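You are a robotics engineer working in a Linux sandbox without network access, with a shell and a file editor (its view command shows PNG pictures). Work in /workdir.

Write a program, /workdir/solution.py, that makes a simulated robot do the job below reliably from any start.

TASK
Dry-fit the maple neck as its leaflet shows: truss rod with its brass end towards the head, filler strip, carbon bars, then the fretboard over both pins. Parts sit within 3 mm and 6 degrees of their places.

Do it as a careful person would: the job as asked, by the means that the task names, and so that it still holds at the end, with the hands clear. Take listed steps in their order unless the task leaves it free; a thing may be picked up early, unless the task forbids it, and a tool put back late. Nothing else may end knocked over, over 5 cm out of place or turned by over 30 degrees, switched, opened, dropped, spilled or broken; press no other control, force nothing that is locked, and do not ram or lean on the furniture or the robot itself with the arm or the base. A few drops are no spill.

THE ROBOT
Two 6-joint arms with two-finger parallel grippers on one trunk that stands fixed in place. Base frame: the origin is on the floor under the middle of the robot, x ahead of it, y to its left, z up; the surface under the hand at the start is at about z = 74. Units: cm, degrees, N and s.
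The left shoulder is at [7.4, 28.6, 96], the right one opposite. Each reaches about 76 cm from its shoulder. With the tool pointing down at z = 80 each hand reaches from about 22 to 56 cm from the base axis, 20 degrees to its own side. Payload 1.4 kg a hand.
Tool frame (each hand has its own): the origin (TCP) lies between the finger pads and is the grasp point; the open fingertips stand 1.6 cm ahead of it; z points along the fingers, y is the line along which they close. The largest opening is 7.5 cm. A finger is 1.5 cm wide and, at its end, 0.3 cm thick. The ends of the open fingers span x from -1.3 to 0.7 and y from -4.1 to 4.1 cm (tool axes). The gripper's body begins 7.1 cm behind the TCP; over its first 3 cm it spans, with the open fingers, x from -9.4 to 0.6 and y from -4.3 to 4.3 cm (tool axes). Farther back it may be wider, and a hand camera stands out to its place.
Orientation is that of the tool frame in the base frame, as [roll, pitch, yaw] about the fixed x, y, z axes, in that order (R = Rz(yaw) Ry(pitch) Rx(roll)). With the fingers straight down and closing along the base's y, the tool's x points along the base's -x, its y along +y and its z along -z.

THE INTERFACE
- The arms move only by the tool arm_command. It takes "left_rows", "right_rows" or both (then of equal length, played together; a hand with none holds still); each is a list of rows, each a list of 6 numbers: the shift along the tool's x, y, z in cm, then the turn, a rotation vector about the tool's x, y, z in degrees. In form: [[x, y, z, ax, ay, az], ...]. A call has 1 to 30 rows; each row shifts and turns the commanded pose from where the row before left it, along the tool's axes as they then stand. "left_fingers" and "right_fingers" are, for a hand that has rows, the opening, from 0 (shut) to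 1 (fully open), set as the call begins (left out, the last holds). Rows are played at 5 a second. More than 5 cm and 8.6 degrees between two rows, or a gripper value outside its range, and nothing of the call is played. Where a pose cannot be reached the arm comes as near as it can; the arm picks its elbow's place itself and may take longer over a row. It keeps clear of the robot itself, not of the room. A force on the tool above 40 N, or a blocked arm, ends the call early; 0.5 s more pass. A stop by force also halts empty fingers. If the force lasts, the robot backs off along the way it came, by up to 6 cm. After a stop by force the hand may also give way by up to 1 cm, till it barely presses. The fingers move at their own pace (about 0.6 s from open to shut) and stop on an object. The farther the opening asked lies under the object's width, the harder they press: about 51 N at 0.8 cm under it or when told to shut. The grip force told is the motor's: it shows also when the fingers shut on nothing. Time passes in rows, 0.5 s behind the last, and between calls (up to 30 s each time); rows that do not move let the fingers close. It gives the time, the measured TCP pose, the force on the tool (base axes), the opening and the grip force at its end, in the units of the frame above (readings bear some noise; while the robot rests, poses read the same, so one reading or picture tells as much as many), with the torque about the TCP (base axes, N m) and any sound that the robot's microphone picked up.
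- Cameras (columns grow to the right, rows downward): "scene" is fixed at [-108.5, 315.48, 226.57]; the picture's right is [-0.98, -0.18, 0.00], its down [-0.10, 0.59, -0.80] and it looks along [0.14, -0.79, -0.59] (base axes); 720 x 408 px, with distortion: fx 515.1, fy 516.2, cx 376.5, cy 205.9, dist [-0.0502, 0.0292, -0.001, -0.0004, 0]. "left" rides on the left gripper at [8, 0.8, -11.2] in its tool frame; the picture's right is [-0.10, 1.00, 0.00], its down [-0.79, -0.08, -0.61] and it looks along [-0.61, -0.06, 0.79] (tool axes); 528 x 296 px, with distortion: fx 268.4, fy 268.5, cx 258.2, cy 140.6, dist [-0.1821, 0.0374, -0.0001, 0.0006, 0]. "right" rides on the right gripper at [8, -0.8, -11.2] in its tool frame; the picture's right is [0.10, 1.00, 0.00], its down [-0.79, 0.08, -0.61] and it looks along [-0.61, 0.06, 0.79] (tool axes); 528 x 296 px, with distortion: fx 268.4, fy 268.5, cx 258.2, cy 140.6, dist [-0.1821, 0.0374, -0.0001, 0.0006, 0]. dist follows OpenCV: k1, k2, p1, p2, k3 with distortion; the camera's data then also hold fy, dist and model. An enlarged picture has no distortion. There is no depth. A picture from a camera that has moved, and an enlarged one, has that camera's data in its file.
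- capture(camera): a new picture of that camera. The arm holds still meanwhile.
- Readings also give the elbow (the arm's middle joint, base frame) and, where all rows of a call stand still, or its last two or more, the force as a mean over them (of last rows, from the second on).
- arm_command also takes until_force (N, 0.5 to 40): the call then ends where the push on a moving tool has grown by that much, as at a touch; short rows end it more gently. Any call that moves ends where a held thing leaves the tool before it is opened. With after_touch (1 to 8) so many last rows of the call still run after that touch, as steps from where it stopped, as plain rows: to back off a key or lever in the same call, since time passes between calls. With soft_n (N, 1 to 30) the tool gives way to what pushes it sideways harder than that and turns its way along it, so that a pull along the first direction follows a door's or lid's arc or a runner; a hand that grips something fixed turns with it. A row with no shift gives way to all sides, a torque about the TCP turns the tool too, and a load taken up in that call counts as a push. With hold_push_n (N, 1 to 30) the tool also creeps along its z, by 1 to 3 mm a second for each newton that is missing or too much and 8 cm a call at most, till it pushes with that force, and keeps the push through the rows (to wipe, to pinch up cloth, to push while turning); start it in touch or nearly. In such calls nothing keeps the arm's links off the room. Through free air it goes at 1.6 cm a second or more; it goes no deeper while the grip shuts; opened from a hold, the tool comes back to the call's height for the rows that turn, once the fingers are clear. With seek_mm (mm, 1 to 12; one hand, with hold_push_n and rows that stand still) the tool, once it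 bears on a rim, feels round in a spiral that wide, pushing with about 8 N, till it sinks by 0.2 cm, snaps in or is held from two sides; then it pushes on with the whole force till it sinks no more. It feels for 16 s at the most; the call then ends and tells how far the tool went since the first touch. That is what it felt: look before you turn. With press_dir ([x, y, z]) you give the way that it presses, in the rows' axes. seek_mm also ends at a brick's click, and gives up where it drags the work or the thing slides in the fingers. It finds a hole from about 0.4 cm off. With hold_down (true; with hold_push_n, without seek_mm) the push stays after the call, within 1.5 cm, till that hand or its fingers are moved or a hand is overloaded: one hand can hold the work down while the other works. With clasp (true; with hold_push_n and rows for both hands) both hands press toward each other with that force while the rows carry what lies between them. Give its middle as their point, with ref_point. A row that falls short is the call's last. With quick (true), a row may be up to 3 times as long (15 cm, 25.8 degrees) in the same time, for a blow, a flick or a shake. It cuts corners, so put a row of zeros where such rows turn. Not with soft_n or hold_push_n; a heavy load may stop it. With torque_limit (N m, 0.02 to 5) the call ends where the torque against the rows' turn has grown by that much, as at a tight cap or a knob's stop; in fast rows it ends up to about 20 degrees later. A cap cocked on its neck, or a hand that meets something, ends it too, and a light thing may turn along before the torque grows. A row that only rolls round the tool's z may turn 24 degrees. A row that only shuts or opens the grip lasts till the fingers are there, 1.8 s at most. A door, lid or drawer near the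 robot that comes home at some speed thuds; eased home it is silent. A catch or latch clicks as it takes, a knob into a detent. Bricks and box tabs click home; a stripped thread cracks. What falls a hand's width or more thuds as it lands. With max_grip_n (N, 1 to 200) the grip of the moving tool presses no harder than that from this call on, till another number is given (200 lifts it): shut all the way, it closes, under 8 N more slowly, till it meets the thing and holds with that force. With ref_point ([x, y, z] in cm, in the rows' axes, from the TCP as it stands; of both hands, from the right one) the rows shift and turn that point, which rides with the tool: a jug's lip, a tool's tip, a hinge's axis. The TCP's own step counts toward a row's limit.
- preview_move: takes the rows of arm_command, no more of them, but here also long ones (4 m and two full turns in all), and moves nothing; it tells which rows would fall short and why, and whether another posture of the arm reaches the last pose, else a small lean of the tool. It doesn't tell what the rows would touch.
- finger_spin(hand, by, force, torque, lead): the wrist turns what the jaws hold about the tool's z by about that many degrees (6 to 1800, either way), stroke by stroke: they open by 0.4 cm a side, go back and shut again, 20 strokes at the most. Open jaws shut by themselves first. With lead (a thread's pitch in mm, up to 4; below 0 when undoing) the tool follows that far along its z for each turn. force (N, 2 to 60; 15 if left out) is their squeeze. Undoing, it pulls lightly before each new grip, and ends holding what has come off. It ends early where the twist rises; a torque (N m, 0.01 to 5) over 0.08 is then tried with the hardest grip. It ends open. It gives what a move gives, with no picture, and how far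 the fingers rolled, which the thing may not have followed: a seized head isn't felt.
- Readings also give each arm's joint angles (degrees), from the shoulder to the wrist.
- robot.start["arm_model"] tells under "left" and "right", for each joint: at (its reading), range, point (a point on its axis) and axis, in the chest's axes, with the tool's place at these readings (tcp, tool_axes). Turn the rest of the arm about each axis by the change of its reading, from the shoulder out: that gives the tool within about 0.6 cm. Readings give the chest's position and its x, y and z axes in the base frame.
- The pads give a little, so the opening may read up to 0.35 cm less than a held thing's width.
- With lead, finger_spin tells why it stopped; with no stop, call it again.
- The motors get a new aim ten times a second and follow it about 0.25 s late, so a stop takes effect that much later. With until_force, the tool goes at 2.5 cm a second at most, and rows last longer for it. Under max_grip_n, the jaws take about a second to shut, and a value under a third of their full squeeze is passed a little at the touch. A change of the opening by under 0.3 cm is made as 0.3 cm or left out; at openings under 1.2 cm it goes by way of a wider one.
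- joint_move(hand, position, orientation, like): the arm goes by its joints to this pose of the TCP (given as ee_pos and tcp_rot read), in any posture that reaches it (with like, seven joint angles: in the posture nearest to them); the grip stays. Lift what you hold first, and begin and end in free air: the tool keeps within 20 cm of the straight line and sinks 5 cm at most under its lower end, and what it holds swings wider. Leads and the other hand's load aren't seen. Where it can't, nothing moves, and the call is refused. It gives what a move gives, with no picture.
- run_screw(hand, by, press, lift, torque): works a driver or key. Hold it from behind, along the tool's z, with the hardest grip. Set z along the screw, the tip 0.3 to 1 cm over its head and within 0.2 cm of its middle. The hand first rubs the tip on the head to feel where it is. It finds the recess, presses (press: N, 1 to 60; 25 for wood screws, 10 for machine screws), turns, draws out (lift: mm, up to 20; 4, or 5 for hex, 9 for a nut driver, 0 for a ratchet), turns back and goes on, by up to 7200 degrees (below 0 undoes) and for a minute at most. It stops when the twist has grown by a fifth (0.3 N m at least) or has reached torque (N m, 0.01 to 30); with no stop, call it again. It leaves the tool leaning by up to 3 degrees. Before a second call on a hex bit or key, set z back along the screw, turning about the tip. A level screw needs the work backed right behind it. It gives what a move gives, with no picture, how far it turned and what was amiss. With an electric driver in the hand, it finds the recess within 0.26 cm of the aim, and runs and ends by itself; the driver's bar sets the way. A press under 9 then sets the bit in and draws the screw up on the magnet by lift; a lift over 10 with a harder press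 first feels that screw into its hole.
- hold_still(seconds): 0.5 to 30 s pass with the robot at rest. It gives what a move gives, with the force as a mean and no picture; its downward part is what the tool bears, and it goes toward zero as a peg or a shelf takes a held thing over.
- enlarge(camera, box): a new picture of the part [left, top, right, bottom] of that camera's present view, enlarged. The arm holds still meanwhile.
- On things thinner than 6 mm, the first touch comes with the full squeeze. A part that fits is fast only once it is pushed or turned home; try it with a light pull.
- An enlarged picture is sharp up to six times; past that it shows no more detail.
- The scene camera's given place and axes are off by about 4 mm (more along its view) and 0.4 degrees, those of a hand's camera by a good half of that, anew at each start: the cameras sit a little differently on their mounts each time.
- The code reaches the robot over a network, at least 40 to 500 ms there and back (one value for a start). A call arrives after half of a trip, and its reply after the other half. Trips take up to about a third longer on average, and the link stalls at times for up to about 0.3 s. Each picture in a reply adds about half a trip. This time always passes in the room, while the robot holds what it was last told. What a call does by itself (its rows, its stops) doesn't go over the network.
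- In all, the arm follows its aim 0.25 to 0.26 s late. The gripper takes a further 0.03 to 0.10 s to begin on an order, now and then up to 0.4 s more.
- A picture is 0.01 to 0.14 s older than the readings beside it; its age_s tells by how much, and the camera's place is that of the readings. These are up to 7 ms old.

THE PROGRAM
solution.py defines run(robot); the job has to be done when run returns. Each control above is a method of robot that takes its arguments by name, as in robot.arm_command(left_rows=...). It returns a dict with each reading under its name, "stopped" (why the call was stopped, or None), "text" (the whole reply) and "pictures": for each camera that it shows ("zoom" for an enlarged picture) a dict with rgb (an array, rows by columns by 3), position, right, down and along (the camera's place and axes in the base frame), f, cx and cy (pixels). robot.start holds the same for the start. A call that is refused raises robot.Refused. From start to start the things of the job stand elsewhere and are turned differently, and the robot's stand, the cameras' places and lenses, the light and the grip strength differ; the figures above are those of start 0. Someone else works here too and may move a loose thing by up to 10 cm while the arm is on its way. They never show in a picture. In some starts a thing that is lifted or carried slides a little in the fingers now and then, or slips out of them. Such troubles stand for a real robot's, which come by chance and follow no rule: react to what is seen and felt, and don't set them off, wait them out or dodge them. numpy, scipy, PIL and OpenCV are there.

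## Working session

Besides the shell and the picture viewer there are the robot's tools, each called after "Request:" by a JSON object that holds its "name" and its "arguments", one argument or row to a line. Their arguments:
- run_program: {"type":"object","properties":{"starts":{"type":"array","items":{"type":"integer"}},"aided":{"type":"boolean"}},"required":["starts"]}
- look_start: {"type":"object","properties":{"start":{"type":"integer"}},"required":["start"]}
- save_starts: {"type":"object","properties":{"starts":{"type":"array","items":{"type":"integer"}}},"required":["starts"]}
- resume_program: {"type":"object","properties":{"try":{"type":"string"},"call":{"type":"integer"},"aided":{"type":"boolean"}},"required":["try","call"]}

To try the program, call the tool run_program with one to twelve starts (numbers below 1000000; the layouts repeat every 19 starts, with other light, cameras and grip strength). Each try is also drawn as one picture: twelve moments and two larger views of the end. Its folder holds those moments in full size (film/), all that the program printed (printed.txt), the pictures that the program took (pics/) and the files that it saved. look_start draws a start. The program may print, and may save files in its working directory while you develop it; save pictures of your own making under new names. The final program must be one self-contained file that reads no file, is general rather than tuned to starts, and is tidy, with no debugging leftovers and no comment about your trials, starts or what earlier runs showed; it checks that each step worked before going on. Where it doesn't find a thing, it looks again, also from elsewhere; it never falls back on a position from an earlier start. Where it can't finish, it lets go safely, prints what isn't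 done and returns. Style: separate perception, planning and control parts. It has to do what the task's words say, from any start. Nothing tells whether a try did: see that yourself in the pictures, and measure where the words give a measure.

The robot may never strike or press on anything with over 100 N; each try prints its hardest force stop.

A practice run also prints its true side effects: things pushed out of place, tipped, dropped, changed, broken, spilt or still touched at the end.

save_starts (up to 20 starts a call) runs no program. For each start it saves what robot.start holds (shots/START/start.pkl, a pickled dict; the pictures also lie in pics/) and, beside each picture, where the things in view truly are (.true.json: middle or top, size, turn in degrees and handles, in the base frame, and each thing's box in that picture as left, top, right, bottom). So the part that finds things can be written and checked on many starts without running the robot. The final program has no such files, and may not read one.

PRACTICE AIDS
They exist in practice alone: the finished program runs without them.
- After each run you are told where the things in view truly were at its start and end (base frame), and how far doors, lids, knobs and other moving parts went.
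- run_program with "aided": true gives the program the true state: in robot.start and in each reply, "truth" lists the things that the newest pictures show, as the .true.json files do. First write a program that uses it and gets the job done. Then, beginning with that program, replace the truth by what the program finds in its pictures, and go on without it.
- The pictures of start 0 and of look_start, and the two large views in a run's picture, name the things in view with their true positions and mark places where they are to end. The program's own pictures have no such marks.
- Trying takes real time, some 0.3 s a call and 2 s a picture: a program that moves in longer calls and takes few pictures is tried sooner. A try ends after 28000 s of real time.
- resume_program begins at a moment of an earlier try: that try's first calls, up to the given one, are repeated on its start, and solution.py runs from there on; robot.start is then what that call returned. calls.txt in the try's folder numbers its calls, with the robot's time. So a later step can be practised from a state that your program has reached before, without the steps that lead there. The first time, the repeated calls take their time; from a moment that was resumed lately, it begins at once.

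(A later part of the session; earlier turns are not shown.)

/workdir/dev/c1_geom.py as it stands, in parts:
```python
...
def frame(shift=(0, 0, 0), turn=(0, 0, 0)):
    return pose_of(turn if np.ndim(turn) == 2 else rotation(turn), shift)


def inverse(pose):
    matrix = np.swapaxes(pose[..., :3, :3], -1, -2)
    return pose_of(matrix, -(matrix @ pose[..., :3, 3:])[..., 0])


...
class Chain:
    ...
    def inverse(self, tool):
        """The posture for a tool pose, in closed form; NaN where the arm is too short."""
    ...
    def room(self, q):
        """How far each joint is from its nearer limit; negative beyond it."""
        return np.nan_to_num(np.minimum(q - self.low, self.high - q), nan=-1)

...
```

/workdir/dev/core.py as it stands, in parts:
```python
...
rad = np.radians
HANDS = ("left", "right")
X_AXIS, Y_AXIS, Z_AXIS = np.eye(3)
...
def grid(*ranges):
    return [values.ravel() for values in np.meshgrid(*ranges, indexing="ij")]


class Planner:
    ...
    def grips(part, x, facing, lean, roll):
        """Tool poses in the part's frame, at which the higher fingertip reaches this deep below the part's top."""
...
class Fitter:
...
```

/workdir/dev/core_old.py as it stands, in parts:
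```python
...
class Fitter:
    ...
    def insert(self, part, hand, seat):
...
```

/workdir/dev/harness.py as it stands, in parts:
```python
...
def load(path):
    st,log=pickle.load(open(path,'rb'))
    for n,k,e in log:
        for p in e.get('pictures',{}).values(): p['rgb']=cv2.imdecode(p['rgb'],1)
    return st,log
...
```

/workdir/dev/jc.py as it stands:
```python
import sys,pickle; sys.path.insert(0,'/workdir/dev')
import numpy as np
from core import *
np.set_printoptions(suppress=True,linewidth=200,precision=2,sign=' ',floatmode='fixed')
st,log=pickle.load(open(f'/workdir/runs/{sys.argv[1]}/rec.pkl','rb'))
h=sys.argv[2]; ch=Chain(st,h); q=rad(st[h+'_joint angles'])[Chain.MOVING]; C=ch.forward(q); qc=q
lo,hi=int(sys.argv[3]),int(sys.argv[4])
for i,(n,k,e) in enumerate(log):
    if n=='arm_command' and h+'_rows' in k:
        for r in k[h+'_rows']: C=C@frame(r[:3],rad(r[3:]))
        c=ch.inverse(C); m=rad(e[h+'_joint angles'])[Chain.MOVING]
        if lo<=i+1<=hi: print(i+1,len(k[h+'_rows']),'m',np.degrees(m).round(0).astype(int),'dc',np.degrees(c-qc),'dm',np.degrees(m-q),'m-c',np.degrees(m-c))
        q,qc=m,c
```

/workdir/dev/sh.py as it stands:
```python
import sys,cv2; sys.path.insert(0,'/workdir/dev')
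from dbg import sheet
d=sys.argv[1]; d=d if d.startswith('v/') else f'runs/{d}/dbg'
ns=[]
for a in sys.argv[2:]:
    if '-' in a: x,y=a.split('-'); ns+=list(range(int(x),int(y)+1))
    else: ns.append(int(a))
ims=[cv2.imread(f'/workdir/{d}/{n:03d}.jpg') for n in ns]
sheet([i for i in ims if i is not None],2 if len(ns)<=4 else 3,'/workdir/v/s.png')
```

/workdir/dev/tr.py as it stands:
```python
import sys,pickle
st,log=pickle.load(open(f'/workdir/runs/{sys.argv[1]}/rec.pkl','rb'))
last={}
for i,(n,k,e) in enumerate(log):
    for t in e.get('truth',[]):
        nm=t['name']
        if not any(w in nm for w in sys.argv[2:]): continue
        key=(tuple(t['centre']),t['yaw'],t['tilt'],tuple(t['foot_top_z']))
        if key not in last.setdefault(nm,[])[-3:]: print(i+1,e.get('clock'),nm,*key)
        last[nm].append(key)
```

```bash
cd /workdir && for s in 0 2 4 5; do echo == $s; cut -c1-190 runs/014_start$s/printed.txt | head -70; done
```

```text
== 0
[ 13.3] second carbon bar right [28.21 -9.71 76.15] grip [ 0.1  -0.    1.23] [0. 6. 0.]
[ 26.4] TROUBLE the second carbon bar is no longer where it was
[ 36.1] second carbon bar left [52.47  5.79 76.15] grip [-0.32 -0.    1.28] [  0. -14.   0.]
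[ 46.1] TROUBLE the second carbon bar is no longer where it was
[ 55.4] second carbon bar right [28.43 -9.38 76.14] grip [ 0.1  -0.    1.23] [0. 6. 0.]
[ 66.7] TROUBLE the second carbon bar is no longer where it was
[ 76.5] second carbon bar left [52.64  8.55 76.14] grip [-0.32 -0.    1.28] [  0. -14.   0.]
[ 85.2] TROUBLE the second carbon bar is no longer where it was
[ 94.5] second carbon bar right [28.48 -9.38 76.16] grip [ 0.1  -0.    1.23] [0. 6. 0.]
[104.3] TROUBLE the second carbon bar is no longer where it was
[114.1] second carbon bar right [ 34.42 -10.55  76.14] grip [ 0.1  -0.    1.23] [0. 6. 0.]
[123.6] TROUBLE the second carbon bar is no longer where it was
[123.6] EXC Trouble('the second carbon bar could not be fitted') [('main', 67), ('job', 4), ('run', 1696), ('fit', 1691)]
real 154 sim 123.6 at 02:03:08
== 2
[ 14.4] second carbon bar right [ 39.87 -15.    76.14] grip [-0.   0.   1.2] [0. 2. 0.]
[ 38.8] second carbon bar in hand 0.38 [ 1.06 -0.05 -0.26] [ 0.86 -0.72  0.09]
[ 48.1] hover ss [ 0.51 -0.24  0.25  0.51 -0.16  0.69  0.5  -0.08  1.13]
[ 50.6] enter/settle ss [ 0.43  0.13  0.31  0.43 -0.01  0.6   0.42 -0.16  0.9 ]
[ 53.2] enter/settle ss [0.43 0.01 0.16 0.43 0.11 0.37 0.43 0.22 0.58]
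[ 61.6] enter ss [ 0.41 -0.1  -0.06  0.4  -0.05  0.52  0.39  0.01  1.11]
[ 64.5] withdraw sW [ 0.29 -0.03  2.34  0.28  0.14  2.85  0.27  0.31  3.37]
[ 67.9] hover ss [ 0.45 -0.06  0.52  0.44 -0.06  0.93  0.44 -0.06  1.34]
[ 77.9] enter ss [ 0.53  0.03 -0.44  0.51  0.05  0.34  0.5   0.07  1.12]
[ 80.5] sink ss [-0.41  0.09 -0.47 -0.41 -0.02 -0.02 -0.42 -0.12  0.42]
[ 83.0] sink ss [-0.26  0.1  -0.56 -0.26  0.07 -0.28 -0.26  0.05 -0.  ]
[ 85.3] sink ss [ 0.12  0.14 -1.08  0.11  0.05 -0.53  0.1  -0.03  0.02]
[ 87.8] sink ss [ 0.12  0.15 -1.09  0.11  0.06 -0.54  0.1  -0.03  0.01]
[ 91.2] withdraw sW [ 0.02  0.3   1.04  0.01  0.25  1.6  -0.    0.2   2.16]
[ 94.7] hover sW [0.43 0.17 0.97 0.42 0.19 1.33 0.42 0.21 1.68]
[ 97.0] enter/settle ss [ 0.56 -0.06  0.    0.55 -0.12  0.57  0.54 -0.18  1.13]
[106.7] enter ss [ 0.49 -0.01 -0.67  0.46  0.09  0.34  0.43  0.18  1.35]
[109.2] sink ss [-0.21  0.08 -0.64 -0.22 -0.03  0.02 -0.23 -0.14  0.67]
[111.7] sink ss [-0.29  0.16 -0.42 -0.29  0.09 -0.18 -0.29  0.02  0.05]
[114.1] sink ss [-0.18  0.12 -0.71 -0.19  0.05 -0.32 -0.19 -0.01  0.08]
[116.4] sink ss [-0.09  0.1  -1.04 -0.1   0.07 -0.53 -0.11  0.04 -0.01]
[119.7] withdraw ss [-0.2   0.21  0.99 -0.21  0.28  1.55 -0.22  0.34  2.11]
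[119.7] TROUBLE the second carbon bar did not go into its channel
[130.0] hover ss [0.51 0.23 0.56 0.51 0.21 0.98 0.5  0.18 1.39]
[132.3] enter/settle ss [ 0.54 -0.3   0.23  0.53 -0.24  0.81  0.52 -0.17  1.4 ]
[134.8] enter/settle ss [ 0.43  0.15  0.13  0.43  0.05  0.58  0.42 -0.05  1.04]
[137.2] enter/settle ss [ 0.53 -0.23  0.18  0.53 -0.14  0.49  0.52 -0.06  0.79]
[139.5] enter/settle ss [ 0.49 -0.1   0.3   0.49 -0.15  0.45  0.49 -0.21  0.6 ]
[148.0] enter ss [ 0.47  0.03 -0.36  0.45  0.14  0.49  0.43  0.25  1.33]
[150.5] sink ss [-0.27  0.07 -0.37 -0.28 -0.12  0.29 -0.3  -0.3   0.94]
[153.0] sink ss [-0.35  0.08 -0.37 -0.35  0.09 -0.17 -0.36  0.11  0.03]
[155.4] sink ss [-0.06  0.02 -0.84 -0.07  0.07 -0.43 -0.07  0.11 -0.02]
[157.7] sink ss [-0.03  0.01 -0.97 -0.03  0.05 -0.5  -0.04  0.1  -0.03]
[161.0] withdraw ss [ 0.01 -0.03  0.94  0.    0.04  1.5  -0.    0.1   2.07]
[164.6] hover ss [ 0.49  0.01  0.5   0.48 -0.03  0.89  0.48 -0.07  1.29]
[173.8] enter ss [ 0.51 -0.07 -0.45  0.49 -0.02  0.36  0.48  0.03  1.18]
[176.4] sink ss [-0.23 -0.07 -0.56 -0.24 -0.05  0.07 -0.25 -0.03  0.69]
[178.9] sink ss [-0.39 -0.02 -0.57 -0.39  0.04 -0.29 -0.39  0.09 -0.  ]
[181.2] sink ss [-0.08 -0.04 -0.79 -0.08  0.04 -0.42 -0.08  0.11 -0.05]
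[183.6] sink ss [-0.05 -0.   -0.95 -0.06  0.04 -0.5  -0.06  0.09 -0.05]
[186.9] withdraw ss [-0.15  0.22  1.19 -0.16  0.26  1.78 -0.17  0.3   2.37]
[190.4] hover ss [0.38 0.15 1.03 0.38 0.23 1.38 0.38 0.3  1.74]
[194.2] hover ss [0.5  0.14 0.54 0.5  0.11 0.9  0.5  0.07 1.27]
[196.5] enter/settle ss [ 0.5  -0.08  0.27  0.49 -0.05  0.79  0.49 -0.01  1.31]
[206.1] enter ss [ 0.54 -0.04 -0.54  0.5   0.02  0.66  0.46  0.08  1.87]
[208.7] sink ss [-0.29  0.07 -0.52 -0.31 -0.02  0.33 -0.33 -0.11  1.18]
[211.2] sink ss [-0.42  0.09 -0.46 -0.42  0.08 -0.16 -0.42  0.07  0.13]
[213.5] sink ss [-0.17  0.14 -0.68 -0.18  0.07 -0.29 -0.18 -0.    0.09]
[215.8] sink ss [-0.    0.08 -1.02 -0.01  0.06 -0.52 -0.02  0.05 -0.03]
[219.1] withdraw ss [-0.07  0.04  1.13 -0.08  0.14  1.68 -0.09  0.24  2.23]
[219.1] TROUBLE the second carbon bar did not go into its channel
[228.9] hover ss [0.54 0.2  0.49 0.53 0.18 0.87 0.53 0.16 1.25]
[231.2] enter/settle ss [ 0.49 -0.06  0.28  0.48 -0.03  0.84  0.47  0.    1.4 ]
[239.7] enter ss [ 0.43  0.02 -0.44  0.39  0.07  0.78  0.35  0.13  2.  ]
[242.4] sink ss [-0.24  0.04 -0.47 -0.26 -0.07  0.47 -0.29 -0.18  1.42]
[245.2] sink ss [-0.32  0.09 -0.78 -0.33  0.04 -0.36 -0.33 -0.01  0.07]
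[247.5] sink ss [-0.02  0.09 -0.88 -0.03  0.08 -0.42 -0.03  0.06  0.03]
[249.8] sink ss [-0.01  0.1  -1.05 -0.02  0.07 -0.53 -0.03  0.04 -0.01]
[253.2] withdraw sW [-0.24  0.42  1.37 -0.25  0.32  1.89 -0.26  0.22  2.42]
[256.7] hover sW [0.46 0.26 0.65 0.45 0.21 0.98 0.45 0.17 1.31]
[259.1] enter/settle ss [ 0.58 -0.22  0.23  0.57 -0.19  0.85  0.56 -0.15  1.48]
[261.6] enter/settle ss [ 0.47 -0.17  0.26  0.46 -0.14  0.8   0.45 -0.12  1.34]
[263.7] enter/settle ss [ 0.47 -0.1   0.28  0.46 -0.08  0.79  0.46 -0.06  1.31]
[273.2] enter ss [ 0.39  0.03 -0.37  0.36  0.11  0.72  0.32  0.19  1.81]
[275.7] sink ss [-0.29  0.1  -0.58 -0.31 -0.03  0.27 -0.33 -0.17  1.12]
[278.2] sink ss [-0.37  0.1  -0.45 -0.37  0.06 -0.17 -0.38  0.02  0.11]
[280.4] sink ss [-0.17  0.1  -0.55 -0.17  0.08 -0.23 -0.17  0.06  0.08]
[282.7] sink ss [-0.1   0.1  -1.05 -0.11  0.08 -0.52 -0.11  0.05  0.  ]
[286.0] withdraw sW [-0.14  0.17  1.4  -0.15  0.21  1.95 -0.16  0.25  2.5 ]
[289.6] hover sW [0.38 0.18 1.06 0.38 0.27 1.36 0.38 0.36 1.67]
== 4
[ 20.9] second carbon bar left [40.44 -2.09 76.15] grip [-0.1  -0.    1.23] [ 0. -6.  0.]
[ 42.8] second carbon bar in hand 0.37 [ 0.05 -0.   -0.01] [-0.34 -0.27  0.08]
[ 52.4] hover ss [-0.46 -0.08  0.59 -0.46 -0.01  1.04 -0.45  0.06  1.49]
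[ 61.5] enter ss [-0.81 -0.02 -0.69 -0.8  -0.    0.02 -0.78  0.01  0.72]
[ 63.5] sink ss [ 0.05  0.02 -0.61  0.05  0.   -0.37  0.05 -0.02 -0.13]
[ 65.4] sink ss [ 0.06  0.03 -0.65  0.06 -0.01 -0.43  0.07 -0.05 -0.21]
[ 74.9] flush [True, True]
[ 83.7] fretboard left [45.28 25.37 75.78] grip [-0.95 -0.    1.1 ] [ 0. -2.  0.]
[105.1] fretboard in hand 5.2 [-0.09 -0.   -0.13] [ 0.13 -0.33  0.11]
[120.3] hover WW [-0.18 -0.04  0.82 -0.18 -0.04  1.18 -0.17 -0.04  1.54]
[122.0] first_pin/settle WW [ 0.01  0.07  0.84  0.   -0.03  1.16 -0.   -0.13  1.48]
[132.7] first_pin WW [-0.02 -0.04  0.13 -0.01 -0.01  0.6  -0.    0.02  1.07]
[140.7] second_pin WW [0.04 0.01 0.1  0.04 0.01 0.11 0.04 0.02 0.12]
[150.5] left True [-0.03  0.02  0.07 -0.03 -0.02  0.08 -0.03 -0.07  0.1 ]
real 248 sim 159.7 at 02:04:41
== 5
[ 12.2] second carbon bar right [ 38.27 -17.91  76.16] grip [ 0.2  -0.    1.22] [0. 6. 0.]
[ 35.4] second carbon bar in hand 0.38 [-0.09  0.01  0.03] [ 0.61 -0.07  0.08]
[ 47.8] hover sW [0.45 0.3  0.61 0.45 0.22 1.03 0.44 0.13 1.45]
[ 49.7] enter/settle sW [ 0.56 -0.22  0.04  0.55 -0.27  0.61  0.54 -0.32  1.19]
[ 51.9] enter/settle sW [ 0.59 -0.04  0.23  0.58 -0.01  0.53  0.58  0.02  0.83]
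[ 60.2] enter ss [ 0.37 -0.06 -0.65  0.35 -0.02  0.13  0.34  0.01  0.91]
[ 62.2] sink ss [-0.07 -0.03 -0.73 -0.09  0.    0.05 -0.11  0.03  0.83]
[ 64.7] sink ss [-0.21 -0.06 -0.57 -0.21 -0.04 -0.34 -0.21 -0.02 -0.11]
[ 77.2] flush [True, True]
[ 81.8] fretboard right [ 65.55 -15.16  75.79] grip [-0.42 -0.25  0.6 ] [12.58 29.03 -6.02]
[ 89.4] TROUBLE the right arm was held back
[ 93.5] fretboard right [ 65.55 -15.16  75.79] grip [-0.42 -0.25  0.6 ] [12.58 29.03 -6.02]
[102.2] TROUBLE the right arm was held back
[106.5] fretboard right [ 65.79 -15.09  75.79] grip [-0.42 -0.25  0.6 ] [12.58 29.03 -6.02]
[125.2] TROUBLE the right arm was held back
[129.3] fretboard right [ 65.9  -14.95  75.79] grip [-0.42 -0.25  0.6 ] [12.58 29.03 -6.02]
[144.9] TROUBLE the fretboard is not in the fingers
[149.6] fretboard right [ 65.93 -14.86  75.79] grip [-0.42 -0.25  0.6 ] [12.58 29.03 -6.02]
[152.6] TROUBLE the fretboard is no longer where it was
[167.9] fretboard right [ 67.7  -14.65  75.8 ] grip [ 1.61 -0.16  0.6 ] [10.26 29.92  2.75]
[200.8] fretboard in hand 5.16 [-0.12  0.07 -0.3 ] [ 0.06 -0.08  0.03]
[216.1] set_down/hover WW [ 2.41 -0.5   0.54  2.41 -0.51  0.86  2.4  -0.53  1.17]
[219.9] set_down/hover WW [ 2.36 -0.54  0.74  2.35 -0.58  0.99  2.35 -0.63  1.23]
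[223.7] set_down/hover WW [ 2.04 -0.43  1.38  2.04 -0.38  1.5   2.05 -0.32  1.62]
[225.9] set_down WW [ 2.43 -0.24  0.23  2.42 -0.37  0.4   2.41 -0.49  0.57]
[238.9] left True [ 2.45 -0.21  0.12  2.43 -0.42  0.38  2.41 -0.62  0.64]
[238.9] EXC Trouble('the fretboard could not be fitted') [('main', 67), ('job', 4), ('run', 1696), ('fit', 1691)]
real 341 sim 238.9 at 02:06:14
```

```bash
cd /workdir && awk '/81.8\] fretboard/,/167.9\] fretboard/' runs/014_start5/log.txt | cut -c1-230 | head -120
```

```text
[ 81.8] fretboard right [ 65.55 -15.16  75.79] grip [-0.42 -0.25  0.6 ] [12.58 29.03 -6.02]
   go r 89s #63 [ 64.8 -14.6  82. ] dq [ -5.2  49.5 -52.1  17.4 -31.5  98.6] eq [-0.2  1.9 -3.9  2.6 -0.1 -0.1] e [ 0.02 -0.16 -0.07] F [-0.4, -0.1, 0.2] gap 7.48
[ 89.4] TROUBLE the right arm was held back
   go r 94s #65 [ 64.  -15.1  88.8] dq [-0.1 -6.8  0.   6.9 -0.1 -0.3] eq [-0.2 -1.4  1.4 -1.2 -0.1 -0.3] e [ 0.23 -0.16  0.8 ] F [-1.4, 0.6, -0.1] gap 7.48
[ 93.5] fretboard right [ 65.55 -15.16  75.79] grip [-0.42 -0.25  0.6 ] [12.58 29.03 -6.02]
   go r 96s #66 [ 64.5 -14.3  81.8] dq [ 0.5  6.2  2.4 -8.2  0.2  0.6] eq [ 0.   0.2  0.1  0.3  0.1 -0.2] e [-0.19  0.   -0.27] F [-4.2, -0.9, 1.5] gap 7.48
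   go l 98s #67 [60.4  6.  85.6] dq [-10.2  16.8 -14.7  -3.9  -6.4  -7.7] eq [ 0.1 -0.2  0.5  0.2  0.4  0.4] e [-0.23  0.05 -0.07] F [-6.3, 2.7, 0.0] gap 7.51
   pic 37 l z1.0 neck 40/1.00 boar 161/0.97/0.99 |fret [ 0.2  -0.03  0.08] [-0.32  0.04  0.02]
   pic 38 r z1.0 neck 152/1.00 boar 103/0.99/1.00 |neck [0.17 0.3  0.17] [ 0.42 -0.03 -0.2 ] |fret [-0.51  0.01 -0.07] [-0.18  0.06  0.03]
   pic 39 l z3.1 boar 185/0.93/1.00
[ 97.8] see [2, 2, 2]
   go r 102s #72 [ 64.9 -14.2  77.5] dq [ 0.2  5.  -0.6 -4.9  0.   0.6] eq [ 0.1 -1.   2.7 -1.9  0.2  0.2] e [-0.09  0.08 -0.24] F [8.9, 0.2, -0.8] gap 7.48
[102.2] TROUBLE the right arm was held back
   go r 106s #74 [ 65.  -14.4  83.2] dq [ 0.  -2.7 -8.  10.8 -0.1 -0. ] eq [-0.1  1.1 -1.7  0.8 -0.1  0. ] e [ 0.05 -0.12 -0.26] F [2.8, 0.0, 0.2] gap 7.48
[106.5] fretboard right [ 65.79 -15.09  75.79] grip [-0.42 -0.25  0.6 ] [12.58 29.03 -6.02]
   go r 108s #75 [ 64.9 -14.5  82.8] dq [-0.  -1.1  4.5 -2.9 -0.  -0.4] eq [-0.1 -0.9  0.5 -0.2 -0.2 -0. ] e [ 0.11 -0.02  0.63] F [-3.1, 0.1, -0.7] gap 7.48
   go l 110s #76 [60.3  5.3 85.7] dq [ 0.1  0.3 -0.6 -0.  -0.4 -0.3] eq [ 0.1  0.   0.1  0.2 -0.   0.2] e [-0.18 -0.07 -0.13] F [-2.2, 2.5, 0.4] gap 7.51
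   pic 40 l z1.0 neck 40/1.00 boar 172/0.98/1.00
   pic 41 r z1.0 neck 151/1.00 boar 101/0.98/1.00 |neck [0.19 0.2  0.11] [ 0.37 -0.08 -0.23] |fret [-0.18  0.01 -0.02] [-0.02  0.04  0.03]
   pic 42 l z3.0 boar 178/0.92/1.00
[109.5] see [2, 2, 2]
   go r 113s #80 [ 65.  -14.1  77.2] dq [ 0.1  5.2  0.6 -5.6  0.3  0.3] eq [ 0.   0.5  0.  -0.2  0.3  0.3] e [-0.06 -0.06 -0.52] F [-2.1, -0.3, 1.1] gap 7.48
   pic 43 r z2.2 boar 77/1.00/1.00 |fret [-0.    0.13  0.09] [ 0.24 -0.02 -0.06]
[113.3] grasp miss [0.05 0.05 0.91]
   go r 116s #82 [ 65.3 -13.8  76.5] dq [ 0.   1.4 -0.5 -1.2 -0.3 -0.3] eq [ 0.2  0.  -0.1 -0.8 -0.1  0. ] e [0.26 0.23 0.19] F [9.4, -0.8, 1.4] gap 7.48
   pic 44 r z2.1 boar 76/1.00/1.00
[116.5] grasp miss [-0.33  0.23 -0.03]
   go r 120s #84 [ 64.9 -14.2  76.1] dq [-0.2 -0.   0.1  0.9  0.1 -0.1] eq [-0.2  0.4 -0.5  0.6 -0.1 -0.2] e [-0.1  -0.16 -0.17] F [2.2, -0.9, 1.2] gap 7.48
   pic 45 r z2.1 boar 76/1.00/1.00
[120.4] grasp miss [ 0.13  0.04 -0.12]
   go r 125s #87 [ 64.9 -14.2  76.2] dq [ 0.2 -0.3  0.3 -0.5  0.1  0.2] eq [ 0.1 -2.   4.4 -2.6 -0.   0. ] e [-0.2   0.05 -0.09] F [2.9, 0.5, -0.6] gap 7.48
[125.2] TROUBLE the right arm was held back
   go r 129s #89 [ 64.8 -14.2  81.6] dq [-0.  -4.1 -5.3  9.4 -0.   0. ] eq [-0.1  0.6  0.1 -0.2 -0.2 -0.2] e [-0.12 -0.04 -0.61] F [1.4, 0.8, -1.6] gap 7.48
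[129.3] fretboard right [ 65.9  -14.95  75.79] grip [-0.42 -0.25  0.6 ] [12.58 29.03 -6.02]
   go r 131s #90 [ 64.7 -14.4  81.8] dq [ 0.   0.4 -2.4  1.8  0.2  0.1] eq [-0.   0.3  0.4 -0.1 -0.5 -0.4] e [-0.2   0.06 -0.39] F [-0.7, 0.2, -0.5] gap 7.48
   go l 132s #91 [60.6  5.6 86. ] dq [-0.3 -0.1  0.1 -0.2 -0.  -0.3] eq [ 0.2  0.  -0.5  0.6 -0.1 -0.1] e [-0.09 -0.24  0.17] F [4.2, -2.5, -0.9] gap 7.51
   pic 46 l z1.0 neck 37/1.00 boar 158/0.98/1.00
   pic 47 r z1.0 neck 153/1.00 boar 100/0.98/1.00 |neck [0.14 0.13 0.07] [ 0.26 -0.04 -0.16]
   pic 48 l z3.0 boar 165/0.97/1.00
[132.3] see [2, 2, 2]
   go r 136s #95 [ 65.1 -13.8  77.6] dq [ 0.   3.4  2.3 -6.6  0.6  0.5] eq [ 0.1  0.9 -1.4  0.7 -0.2  0.1] e [-0.01  0.14 -0.12] F [1.8, -1.0, 0.8] gap 7.48
   pic 49 r z2.3 boar 76/1.00/1.00
[135.9] grasp miss [-0.21  0.16  1.37]
   go r 139s #97 [ 65.2 -14.1  76.1] dq [-0.1  0.8  1.5 -2.3  0.2 -0.2] eq [-0.1  0.2 -0.2 -0.2  0.1  0.1] e [ 0.11 -0.13 -0.12] F [0.4, -0.1, -0.3] gap 7.48
   pic 50 r z2.1 boar 77/1.00/1.00
[138.8] grasp miss [ 0.08  0.25 -0.07]
   go r 143s #99 [ 65.  -14.   76.1] dq [ 0.1 -0.1 -0.   0.3 -0.1 -0.1] eq [-0.  -0.1  0.3 -0.2 -0.  -0.2] e [-0.05 -0.02 -0.11] F [2.1, -1.2, 1.6] gap 7.48
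   pic 51 r z2.1 boar 77/1.00/1.00
[142.7] grasp miss [-0.03  0.12 -0.09]
[144.9] gap 3.74
[144.9] TROUBLE the fretboard is not in the fingers
   go r 150s #103 [ 64.9 -13.8  82.5] dq [-0.  -6.2 -1.1  7.3  0.1 -0.1] eq [ 0.1  0.4 -0.6  1.1  0.2  0.1] e [-0.28  0.05 -0.25] F [3.7, -0.1, -1.5] gap 4.96
[149.6] fretboard right [ 65.93 -14.86  75.79] grip [-0.42 -0.25  0.6 ] [12.58 29.03 -6.02]
   go r 151s #104 [ 64.5 -14.4  82. ] dq [-0.4  0.1  0.6  0.  -0.8  0.4] eq [ 0.1  0.8 -1.4  1.7  0.2 -0. ] e [-0.28 -0.   -0.28] F [0.5, 0.9, 0.3] gap 7.45
   go l 153s #105 [60.6  5.8 85.7] dq [-0.1 -0.1  0.5 -0.7  0.   0.1] eq [ 0.   0.1  0.2  0.1 -0.  -0.2] e [-0.11  0.02 -0.17] F [4.5, -2.7, 0.6] gap 7.51
   pic 52 l z1.0 neck 40/1.00 boar 161/0.36/0.26
   pic 53 r z1.0 neck 148/1.00 boar 103/0.16/0.19
   pic 54 l z3.0 boar 176/0.16/0.17
[152.6] see [0, 0, 0]
[152.6] TROUBLE the fretboard is no longer where it was
   go r 158s #110 [ 63.6 -14.7  88.1] dq [-0.2 -6.9  0.1  6.8 -0.1 -0.2] eq [ 0.   0.9 -2.1  1.1  0.1 -0. ] e [ 0.12 -0.    0.17] F [2.6, 0.7, -0.8] gap 7.45
   go l 160s #111 [54.4 -2.9 89.1] dq [15.1 -6.1  6.8 -3.5 24.4 19.8] eq [ 0.1  0.5  0.  -0.  -0.4  0.1] e [-0.15 -0.18 -0.52] F [3.0, -2.2, 0.4] gap 7.51
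   pic 55 l z1.0
   go r 168s #114 [ 61.  -29.5  95.6] dq [  -6.2  -21.7   18.2   -8.6    9.6 -133.4] eq [-0.1 -0.9  0.1 -0.4  0.2 -0.1] e [ 0.14 -0.22  0.79] F [0.7, 0.0, -0.4] gap 7.45
   pic 56 r z1.0 neck 99/1.00 boar 89/0.92/0.94 |neck [ 0.1  -0.1  -0.14] [-0.33 -0.17 -0.06]
[167.9] candidates [(np.float64(44.1), array([ 67.1, -15.1]))]
[167.9] fretboard right [ 67.7  -14.65  75.8 ] grip [ 1.61 -0.16  0.6 ] [10.26 29.92  2.75]
```

```bash
cd /workdir && tail -n +71 runs/014_start2/printed.txt | cut -c1-190; python3 dev/tr.py 014_start5 fretboard | head -40
```

```text
[293.3] hover sW [0.42 0.19 0.6  0.42 0.12 1.04 0.41 0.06 1.47]
[295.6] enter/settle ss [ 0.55 -0.17  0.08  0.54 -0.2   0.7   0.53 -0.22  1.32]
[298.2] enter/settle ss [ 0.47 -0.23  0.3   0.47 -0.04  0.66  0.46  0.14  1.02]
[300.5] enter/settle sW [ 0.49 -0.02  0.35  0.49 -0.05  0.63  0.49 -0.08  0.91]
[310.2] enter ss [ 0.54 -0.01 -0.46  0.51  0.06  0.51  0.49  0.13  1.49]
[312.7] sink ss [-0.17  0.06 -0.58 -0.19 -0.08  0.3  -0.21 -0.23  1.18]
[315.3] sink ss [-0.27  0.08 -0.61 -0.28  0.08 -0.27 -0.28  0.08  0.07]
[317.6] sink ss [-0.26  0.08 -0.67 -0.27  0.08 -0.32 -0.27  0.07  0.03]
[319.9] sink ss [-0.18  0.04 -0.98 -0.19  0.06 -0.51 -0.19  0.08 -0.03]
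[323.1] withdraw sW [-0.17  0.02  0.98 -0.18  0.07  1.61 -0.19  0.11  2.23]
[323.1] TROUBLE the second carbon bar did not go into its channel
[333.4] hover sW [0.74 0.26 0.5  0.74 0.16 0.89 0.73 0.07 1.28]
[335.7] enter/settle ss [ 0.33 -0.44  0.02  0.32 -0.33  0.64  0.31 -0.23  1.27]
[338.2] enter/settle ss [ 0.32 -0.1   0.27  0.31 -0.05  0.61  0.31  0.01  0.94]
[346.7] enter ss [ 0.46  0.07 -0.4   0.44  0.11  0.51  0.41  0.14  1.43]
[349.2] sink ss [-0.2   0.07 -0.54 -0.22 -0.09  0.3  -0.24 -0.24  1.14]
[351.8] sink ss [-0.23  0.09 -0.66 -0.24  0.09 -0.28 -0.24  0.09  0.1 ]
[354.1] sink ss [-0.22  0.12 -0.81 -0.23  0.09 -0.37 -0.23  0.06  0.06]
[356.5] sink ss [-0.13  0.13 -1.05 -0.14  0.07 -0.52 -0.14  0.02  0.01]
[359.6] withdraw sW [-0.27  0.25  1.23 -0.28  0.21  1.77 -0.29  0.17  2.32]
[363.2] hover sW [0.36 0.08 0.53 0.36 0.17 0.93 0.36 0.26 1.33]
[365.5] enter/settle ss [ 0.53 -0.18  0.16  0.52 -0.24  0.66  0.52 -0.3   1.15]
[368.1] enter/settle ss [ 0.45 -0.16  0.21  0.44 -0.09  0.65  0.44 -0.02  1.09]
[370.4] enter/settle ss [ 0.53  0.12  0.34  0.53 -0.04  0.64  0.53 -0.19  0.93]
[379.5] enter ss [ 0.48 -0.   -0.27  0.46  0.03  0.57  0.44  0.07  1.42]
[382.0] sink ss [-0.29 -0.01 -0.37 -0.3   0.01  0.38 -0.32  0.03  1.12]
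[384.5] sink ss [-0.42  0.09 -0.65 -0.42  0.09 -0.29 -0.42  0.09  0.07]
[386.9] sink ss [-0.18  0.09 -0.86 -0.18  0.08 -0.42 -0.19  0.07  0.03]
[389.2] sink ss [-0.16  0.14 -1.05 -0.17  0.09 -0.52 -0.18  0.04  0.01]
[392.4] withdraw sW [-0.14  0.12  1.22 -0.15  0.07  1.83 -0.16  0.03  2.43]
[395.9] hover sW [0.31 0.11 0.76 0.31 0.14 1.04 0.31 0.18 1.32]
[398.3] enter/settle ss [ 0.63 -0.32 -0.03  0.62 -0.35  0.67  0.6  -0.38  1.36]
[401.0] enter/settle ss [0.46 0.07 0.19 0.45 0.13 0.59 0.45 0.18 0.99]
[410.9] enter ss [ 0.61  0.01 -0.57  0.59 -0.05  0.44  0.56 -0.11  1.46]
[413.4] sink ss [-0.35  0.01 -0.27 -0.36 -0.07  0.44 -0.38 -0.16  1.16]
[416.0] sink ss [-0.52  0.08 -0.38 -0.53  0.08 -0.14 -0.53  0.08  0.1 ]
[418.2] sink ss [-0.24  0.09 -0.99 -0.25  0.08 -0.49 -0.25  0.06  0.01]
[420.7] sink ss [-0.17  0.1  -1.   -0.18  0.07 -0.49 -0.19  0.03  0.02]
[423.9] withdraw sW [-0.13  0.13  1.   -0.15 -0.01  1.65 -0.16 -0.15  2.3 ]
[423.9] TROUBLE the second carbon bar did not go into its channel
[433.6] hover sW [ 0.42 -0.05  0.42  0.42  0.02  0.88  0.41  0.1   1.34]
[438.9] TROUBLE the right arm did not finish a move: stopped in row 15 (right hand): the held thing left the tool; the commanded pose is now the measured one
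[449.9] second carbon bar right [ 56.83 -10.    76.14] grip [ 0.42 -0.    1.25] [ 0. 14.  0.]
[460.1] TROUBLE the second carbon bar is no longer where it was
[460.1] EXC Trouble('the second carbon bar could not be fitted') [('main', 67), ('job', 4), ('run', 1696), ('fit', 1691)]
real 828 sim 460.1 at 02:14:21
1 2.4 slotted fretboard (65.0, -15.0, 75.5) -91.0 0 (75.2, 75.8)
1 2.4 fretboard rest (65.0, -15.0, 74.6) -91.0 0 (74.0, 75.2)
101 144.9 slotted fretboard (66.6, -14.7, 76.6) -108.0 37 (74.0, 79.2)
101 144.9 fretboard rest (64.9, -15.0, 74.6) -92.0 0 (74.0, 75.2)
102 146.3 slotted fretboard (66.7, -14.8, 75.5) -107.0 0 (75.2, 75.9)
131 197.6 slotted fretboard (66.6, -14.8, 75.5) -107.0 1 (75.2, 75.9)
133 200.8 slotted fretboard (65.8, -14.4, 79.8) -107.0 3 (79.0, 80.6)
136 None slotted fretboard (65.9, -14.4, 79.8) -107.0 3 (79.0, 80.6)
138 206.5 slotted fretboard (65.9, -14.4, 79.9) -107.0 3 (79.1, 80.7)
139 208.9 slotted fretboard (53.4, -12.4, 81.7) -90.0 2 (80.8, 82.7)
140 212.5 slotted fretboard (53.4, -12.4, 81.8) -90.0 2 (80.8, 82.7)
144 216.1 slotted fretboard (53.5, -12.5, 78.5) -90.0 1 (77.7, 79.3)
147 219.9 slotted fretboard (53.4, -12.5, 78.6) -90.0 1 (77.9, 79.3)
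150 223.7 slotted fretboard (53.6, -12.2, 79.1) -90.0 1 (78.6, 79.7)
152 None slotted fretboard (53.6, -12.2, 79.1) -90.0 1 (78.5, 79.7)
153 225.9 slotted fretboard (53.7, -12.5, 78.1) -90.0 1 (77.5, 78.7)
156 227.9 slotted fretboard (53.7, -12.5, 78.1) -91.0 1 (77.4, 78.7)
```

```bash
cd /workdir && python3 - <<'E'
import json,glob
for s in (5,8,9,17,18,3):
    d=json.load(open(glob.glob(f'shots/{s}/pics/*scene.true.json')[0]))
    L=d if isinstance(d,list) else d.get('things',d)
    for t in L:
        if s==5 or 'fret' in t['name']: print(s,{k:v for k,v in t.items() if k not in('box',)})
E
python3 dev/jc.py 014_start5 right 63 100; ls runs/014_start5 runs/014_start5/film
```

```text
5 {'name': 'truss rod', 'centre': [40.7, -17.2, 75.7], 'size': [43.3, 0.9, 1.0], 'yaw': -83.0, 'tilt': 0, 'foot_top_z': [75.2, 76.1]}
5 {'name': 'mahogany filler strip', 'centre': [34.7, -17.9, 75.5], 'size': [40.6, 0.6, 0.6], 'yaw': -83.0, 'tilt': 0, 'foot_top_z': [75.2, 75.8]}
5 {'name': 'carbon bar', 'centre': [37.7, -17.6, 75.7], 'size': [37.0, 0.5, 1.0], 'yaw': -83.0, 'tilt': 0, 'foot_top_z': [75.2, 76.1]}
5 {'name': 'carbon bar', 'centre': [43.8, -17.6, 75.7], 'size': [37.0, 0.5, 1.0], 'yaw': -83.0, 'tilt': 0, 'foot_top_z': [75.2, 76.1]}
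5 {'name': 'slotted fretboard', 'centre': [65.0, -15.0, 75.5], 'size': [46.0, 5.9, 0.6], 'yaw': -91.0, 'tilt': 0, 'foot_top_z': [75.2, 75.8]}
5 {'name': 'strip rest', 'centre': [39.2, -17.0, 74.7], 'size': [25.4, 12.0, 1.5], 'yaw': -83.0, 'tilt': 0, 'foot_top_z': [74.0, 75.5]}
5 {'name': 'tuner bushing', 'centre': [36.5, 25.5, 75.6], 'size': [1.5, 1.5, 1.5], 'yaw': -5.0, 'tilt': 0, 'foot_top_z': [74.8, 76.3]}
5 {'name': 'tuner bushing', 'centre': [36.5, 28.7, 75.6], 'size': [1.5, 1.5, 1.5], 'yaw': -22.0, 'tilt': 0, 'foot_top_z': [74.8, 76.3]}
5 {'name': 'tuner bushing', 'centre': [36.5, 31.9, 75.6], 'size': [1.5, 1.5, 1.5], 'yaw': -39.0, 'tilt': 0, 'foot_top_z': [74.8, 76.3]}
5 {'name': 'fretboard rest', 'centre': [65.0, -15.0, 74.6], 'size': [27.4, 6.6, 1.2], 'yaw': -91.0, 'tilt': 0, 'foot_top_z': [74.0, 75.2]}
5 {'name': 'bushing block', 'centre': [36.5, 33.5, 74.8], 'size': [20.0, 3.2, 1.6], 'yaw': -90.0, 'tilt': 0, 'foot_top_z': [74.0, 75.6]}
5 {'name': 'tuner bushing', 'centre': [36.5, 35.1, 75.6], 'size': [1.5, 1.5, 1.5], 'yaw': -56.0, 'tilt': 0, 'foot_top_z': [74.8, 76.3]}
5 {'name': 'slotted bone nut', 'centre': [41.8, 33.5, 74.5], 'size': [4.4, 0.5, 1.0], 'yaw': -86.0, 'tilt': 0, 'foot_top_z': [74.0, 74.9]}
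8 {'name': 'slotted fretboard', 'centre': [65.1, -10.8, 75.5], 'size': [46.0, 5.9, 0.6], 'yaw': -88.0, 'tilt': 0, 'foot_top_z': [75.2, 75.8]}
8 {'name': 'fretboard rest', 'centre': [65.1, -10.8, 74.6], 'size': [27.4, 6.6, 1.2], 'yaw': -88.0, 'tilt': 0, 'foot_top_z': [74.0, 75.2]}
9 {'name': 'slotted fretboard', 'centre': [64.7, 0.7, 75.5], 'size': [46.0, 5.9, 0.6], 'yaw': -91.0, 'tilt': 0, 'foot_top_z': [75.2, 75.8]}
9 {'name': 'fretboard rest', 'centre': [64.7, 0.7, 74.6], 'size': [27.4, 6.6, 1.2], 'yaw': -91.0, 'tilt': 0, 'foot_top_z': [74.0, 75.2]}
17 {'name': 'slotted fretboard', 'centre': [64.7, -0.4, 75.5], 'size': [46.0, 5.9, 0.6], 'yaw': -90.0, 'tilt': 0, 'foot_top_z': [75.2, 75.8]}
17 {'name': 'fretboard rest', 'centre': [64.7, -0.4, 74.6], 'size': [27.4, 6.6, 1.2], 'yaw': -90.0, 'tilt': 0, 'foot_top_z': [74.0, 75.2]}
18 {'name': 'slotted fretboard', 'centre': [65.9, -14.7, 75.5], 'size': [46.0, 5.9, 0.6], 'yaw': -87.0, 'tilt': 0, 'foot_top_z': [75.2, 75.8]}
18 {'name': 'fretboard rest', 'centre': [65.9, -14.7, 74.6], 'size': [27.4, 6.6, 1.2], 'yaw': -87.0, 'tilt': 0, 'foot_top_z': [74.0, 75.2]}
3 {'name': 'slotted fretboard', 'centre': [59.4, -8.1, 75.5], 'size': [46.0, 5.9, 0.6], 'yaw': -90.0, 'tilt': 0, 'foot_top_z': [75.2, 75.8]}
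3 {'name': 'fretboard rest', 'centre': [59.4, -8.1, 74.6], 'size': [27.4, 6.6, 1.2], 'yaw': -90.0, 'tilt': 0, 'foot_top_z': [74.0, 75.2]}
64 3 m [   4   78   26   60   64  104] dc [ 0.00  0.00  0.00  0.00  0.00  0.00] dm [ 0.00  0.20 -0.10  0.10  0.00  0.00] m-c [ 0.36  1.11 -3.42  2.26  0.65 -0.62]
65 11 m [   4   70   28   65   63  104] dc [-0.66 -7.59 -0.11  7.28 -0.74 -0.91] dm [-0.50 -8.20  1.40  5.70 -0.20 -0.60] m-c [ 0.52  0.50 -1.92  0.67  1.19 -0.31]
66 5 m [   4   76   30   58   64  104] dc [ 1.31  7.00  3.47 -9.71  1.43  1.53] dm [ 0.90  6.40  2.50 -7.90  0.40  0.50] m-c [ 0.12 -0.10 -2.88  2.48  0.16 -1.34]
71 11 m [   5   80   32   51   64  105] dc [ 0.25  5.26 -0.71 -4.54  0.11  0.44] dm [ 0.20  4.20  2.00 -6.80  0.10  0.70] m-c [ 0.07 -1.17 -0.18  0.22  0.15 -1.08]
73 3 m [   4   80   32   51   64  105] dc [ 0.00  0.00  0.00  0.00  0.00  0.00] dm [-0.10 -0.20  0.10 -0.10  0.00  0.00] m-c [-0.03 -1.37 -0.08  0.12  0.15 -1.08]
74 12 m [   4   79   22   62   64  105] dc [-0.57 -3.31 -9.16 11.54 -0.72 -0.08] dm [-0.30 -1.60 -9.70 11.60 -0.30  0.00] m-c [ 0.23  0.34 -0.61  0.18  0.56 -1.00]
75 3 m [   4   77   28   59   63  104] dc [-0.17 -0.24  4.08 -3.20 -0.16 -0.92] dm [-0.10 -2.00  5.00 -3.20 -0.20 -0.50] m-c [ 0.30 -1.41  0.30  0.18  0.53 -0.58]
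80 12 m [   5   82   28   53   64  105] dc [ 0.97  5.87  1.40 -6.05  1.43  1.39] dm [ 0.50  5.80  0.50 -5.80  0.80  0.70] m-c [-0.17 -1.48 -0.60  0.42 -0.11 -1.27]
82 10 m [   5   84   27   51   64  105] dc [ 0.04  1.55 -0.30 -1.38 -0.12 -0.18] dm [ 0.20  1.40 -0.60 -2.00 -0.40 -0.30] m-c [-0.02 -1.63 -0.90 -0.20 -0.39 -1.39]
84 15 m [   4   84   27   53   64  104] dc [-0.15 -0.02  0.09  0.51  0.02 -0.05] dm [-0.40  0.40 -0.40  1.50  0.00 -0.30] m-c [-0.27 -1.22 -1.39  0.79 -0.41 -1.64]
86 15 m [   4   82   32   50   64  105] dc [ 0.14 -0.08  0.01 -0.15  0.05  0.13] dm [ 0.10 -2.30  4.50 -2.80  0.10  0.30] m-c [-0.31 -3.44  3.10 -1.86 -0.36 -1.47]
88 3 m [   4   82   32   50   64  104] dc [ 0.00  0.00  0.00  0.00  0.00  0.00] dm [ 0.00  0.00  0.20 -0.20 -0.10 -0.10] m-c [-0.31 -3.44  3.30 -2.06 -0.46 -1.57]
89 11 m [   4   78   26   59   63  104] dc [-0.04   nan   nan   nan -0.78 -0.64] dm [-0.10 -3.50 -5.20  9.20 -0.30 -0.20] m-c [-0.37   nan   nan   nan  0.02 -1.13]
90 3 m [   4   79   24   61   63  104] dc [-0.48   nan   nan   nan -0.01 -0.10] dm [-0.20  0.70 -2.00  1.70 -0.30 -0.30] m-c [-0.09   nan   nan   nan -0.28 -1.33]
95 11 m [   5   83   26   55   64  105] dc [ 0.89   nan   nan   nan  1.37  1.24] dm [ 0.50  4.20  1.00 -5.90  0.50  0.70] m-c [-0.48 -4.31  3.15 -1.73 -1.14 -1.87]
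97 10 m [   4   84   27   52   64  105] dc [-0.05  0.76  1.46 -2.35  0.09 -0.12] dm [-0.20  1.00  1.30 -2.50  0.30 -0.10] m-c [-0.63 -4.07  2.99 -1.87 -0.93 -1.86]
99 15 m [   5   84   27   52   64  104] dc [ 0.07  0.03 -0.26  0.26 -0.04 -0.03] dm [ 0.10 -0.20  0.30  0.10 -0.10 -0.30] m-c [-0.60 -4.30  3.55 -2.03 -0.99 -2.13]
runs/014_start5:
calls.txt
dbg
film
film.png
log.txt
pics
printed.txt
rec.pkl
solution.py

runs/014_start5/film:
00_0s.png
01_18s.png
02_30s.png
03_50s.png
04_70s.png
05_96s.png
06_108s.png
07_131s.png
08_155s.png
09_188s.png
10_213s.png
11_239s.png
```

```bash
cd /workdir && python3 dev/sh.py 014_start5 37 38 52 56
```

```text
(no output)
```

View /workdir/v/s.png

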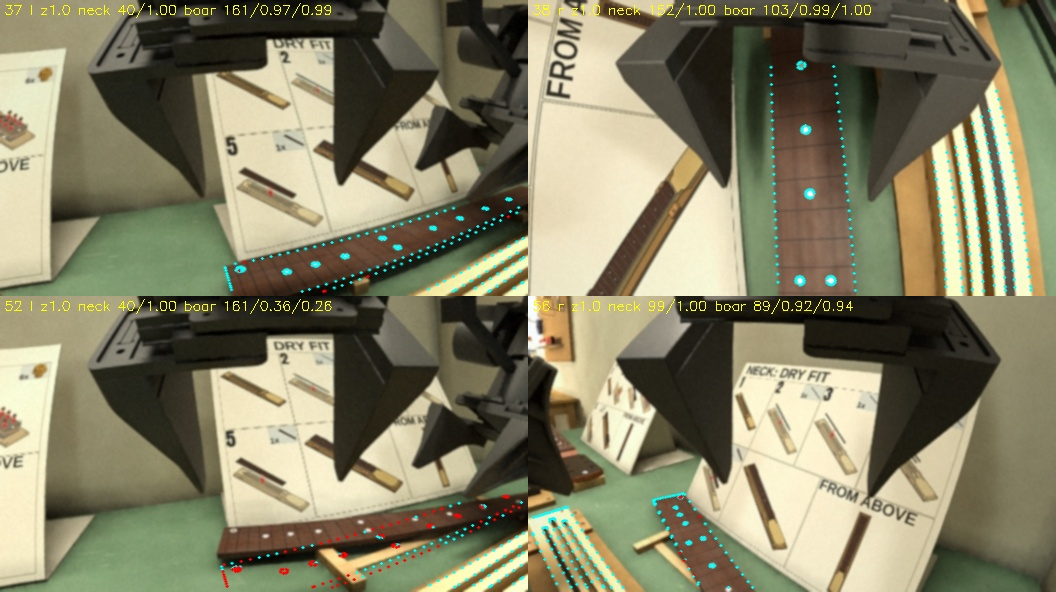

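```bash
cd /workdir && cat > /tmp/a.py <<'E'
import sys; sys.path.insert(0,'/workdir/dev')
from harness import *
import json,glob
for s in (2,3,11,13,16,5,8,9,17,18,1,4,6,7):
    st=pickle.load(open(f'shots/{s}/start.pkl','rb'))
    d=json.load(open(glob.glob(f'shots/{s}/pics/*scene.true.json')[0])); L=d if isinstance(d,list) else d.get('things',d)
    t=[t for t in L if t['name']=='slotted fretboard'][0]
    class R: start=st
    F=Fitter(R); part=F.parts[-1]
    P=frame((*t['centre'][:2],75.8),rad(t['yaw'])*Z_AXIS)
    out=[]
    for drag,roll_,sh in ((0,0,0),(0,0,4),(0,4,4),(2,0,0),(2,0,4),(2,4,4),(3,0,4),(4,0,4),(5,0,0)):
        Q=P@frame((0,-drag,0)) if P[0,1]>0 else P@frame((0,drag,0))
        facing,lean,shift,roll=grid((0,np.pi),rad(np.arange(-30,35,4)),np.linspace(-sh,sh,5),rad([-roll_,0,roll_]))
        G=F.planner.grips(part,part.balance+shift,facing,lean,roll); best=(0,)
        for h in HANDS:
            ch=F.belief.arms[h].chain; q=ch.inverse(Q@G); r=ch.room(q); r[:,2]=1
            e=np.where(r.min(axis=1)>0,np.degrees(q[:,2]),0); i=np.nanargmax(e)
            best=max(best,(round(e[i]),h[0],round(np.degrees(lean[i]))))
        out.append(best)
    print(s,t['centre'][:2],t['yaw'],*['%2d'%o[0]+''.join(map(str,o[1:])).ljust(5) for o in out])
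E
python3 /tmp/a.py
```

```text
2 [59.7, -13.9] -92.0 32r-30  32r-30  47r34   51r-30  51r-30  60r34   57r-30  63r-30  68r-30 
3 [59.4, -8.1] -90.0 20r-30  27r-30  44r-30  46r-30  49r-30  58r-30  55r-30  61r-30  65r-30 
11 [60.6, -7.2] -88.0  0r-30   0r-30   0r-30  25r-30  29r-30  45r-30  41r-30  49r-30  54r-30 
13 [61.4, -9.4] -92.0  0r-30   0r-30  30r-30  33r-30  37r-30  50r-30  46r-30  54r-30  58r-30 
16 [60.1, -13.4] -92.0 25r-30  26r-30  44r-26  48r-30  48r-30  58r-30  55r-30  61r-30  66r-30 
5 [65.0, -15.0] -91.0  0r-30   0r-30   0r-30   0r-30   0r-30   0r-30   0r-30   0r-30  18r-30 
8 [65.1, -10.8] -88.0  0r-30   0r-30   0r-30   0r-30   0r-30   0r-30   0r-30   0r-30   0r-30 
9 [64.7, 0.7] -91.0  0r-30   0r-30   0r-30   0r-30   0r-30   0r-30   0r-30   0r-30   0r-30 
17 [64.7, -0.4] -90.0  0r-30   0r-30   0r-30   0r-30   0r-30   0r-30   0r-30   0r-30   0r-30 
18 [65.9, -14.7] -87.0  0r-30   0r-30   0r-30   0r-30   0r-30   0r-30   0r-30   0r-30   0r-30 
1 [44.4, -41.7] -135.0 114r-30  114r-30  118r-30  119r-30  120r-30  124r-30  122r-30  125r-30  127r-30 
4 [46.4, 25.9] -48.0 121l34   126l34   130l34   125l34   131l34   134l34   133l34   135l34   131l34  
6 [53.3, 23.5] -45.0 102l34   110l34   114l34   107l34   115l34   118l34   117l34   119l34   113l34  
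7 [56.4, 21.9] -45.0 92l34   101l34   105l34   97l34   106l34   109l34   108l34   110l34   103l34  
```

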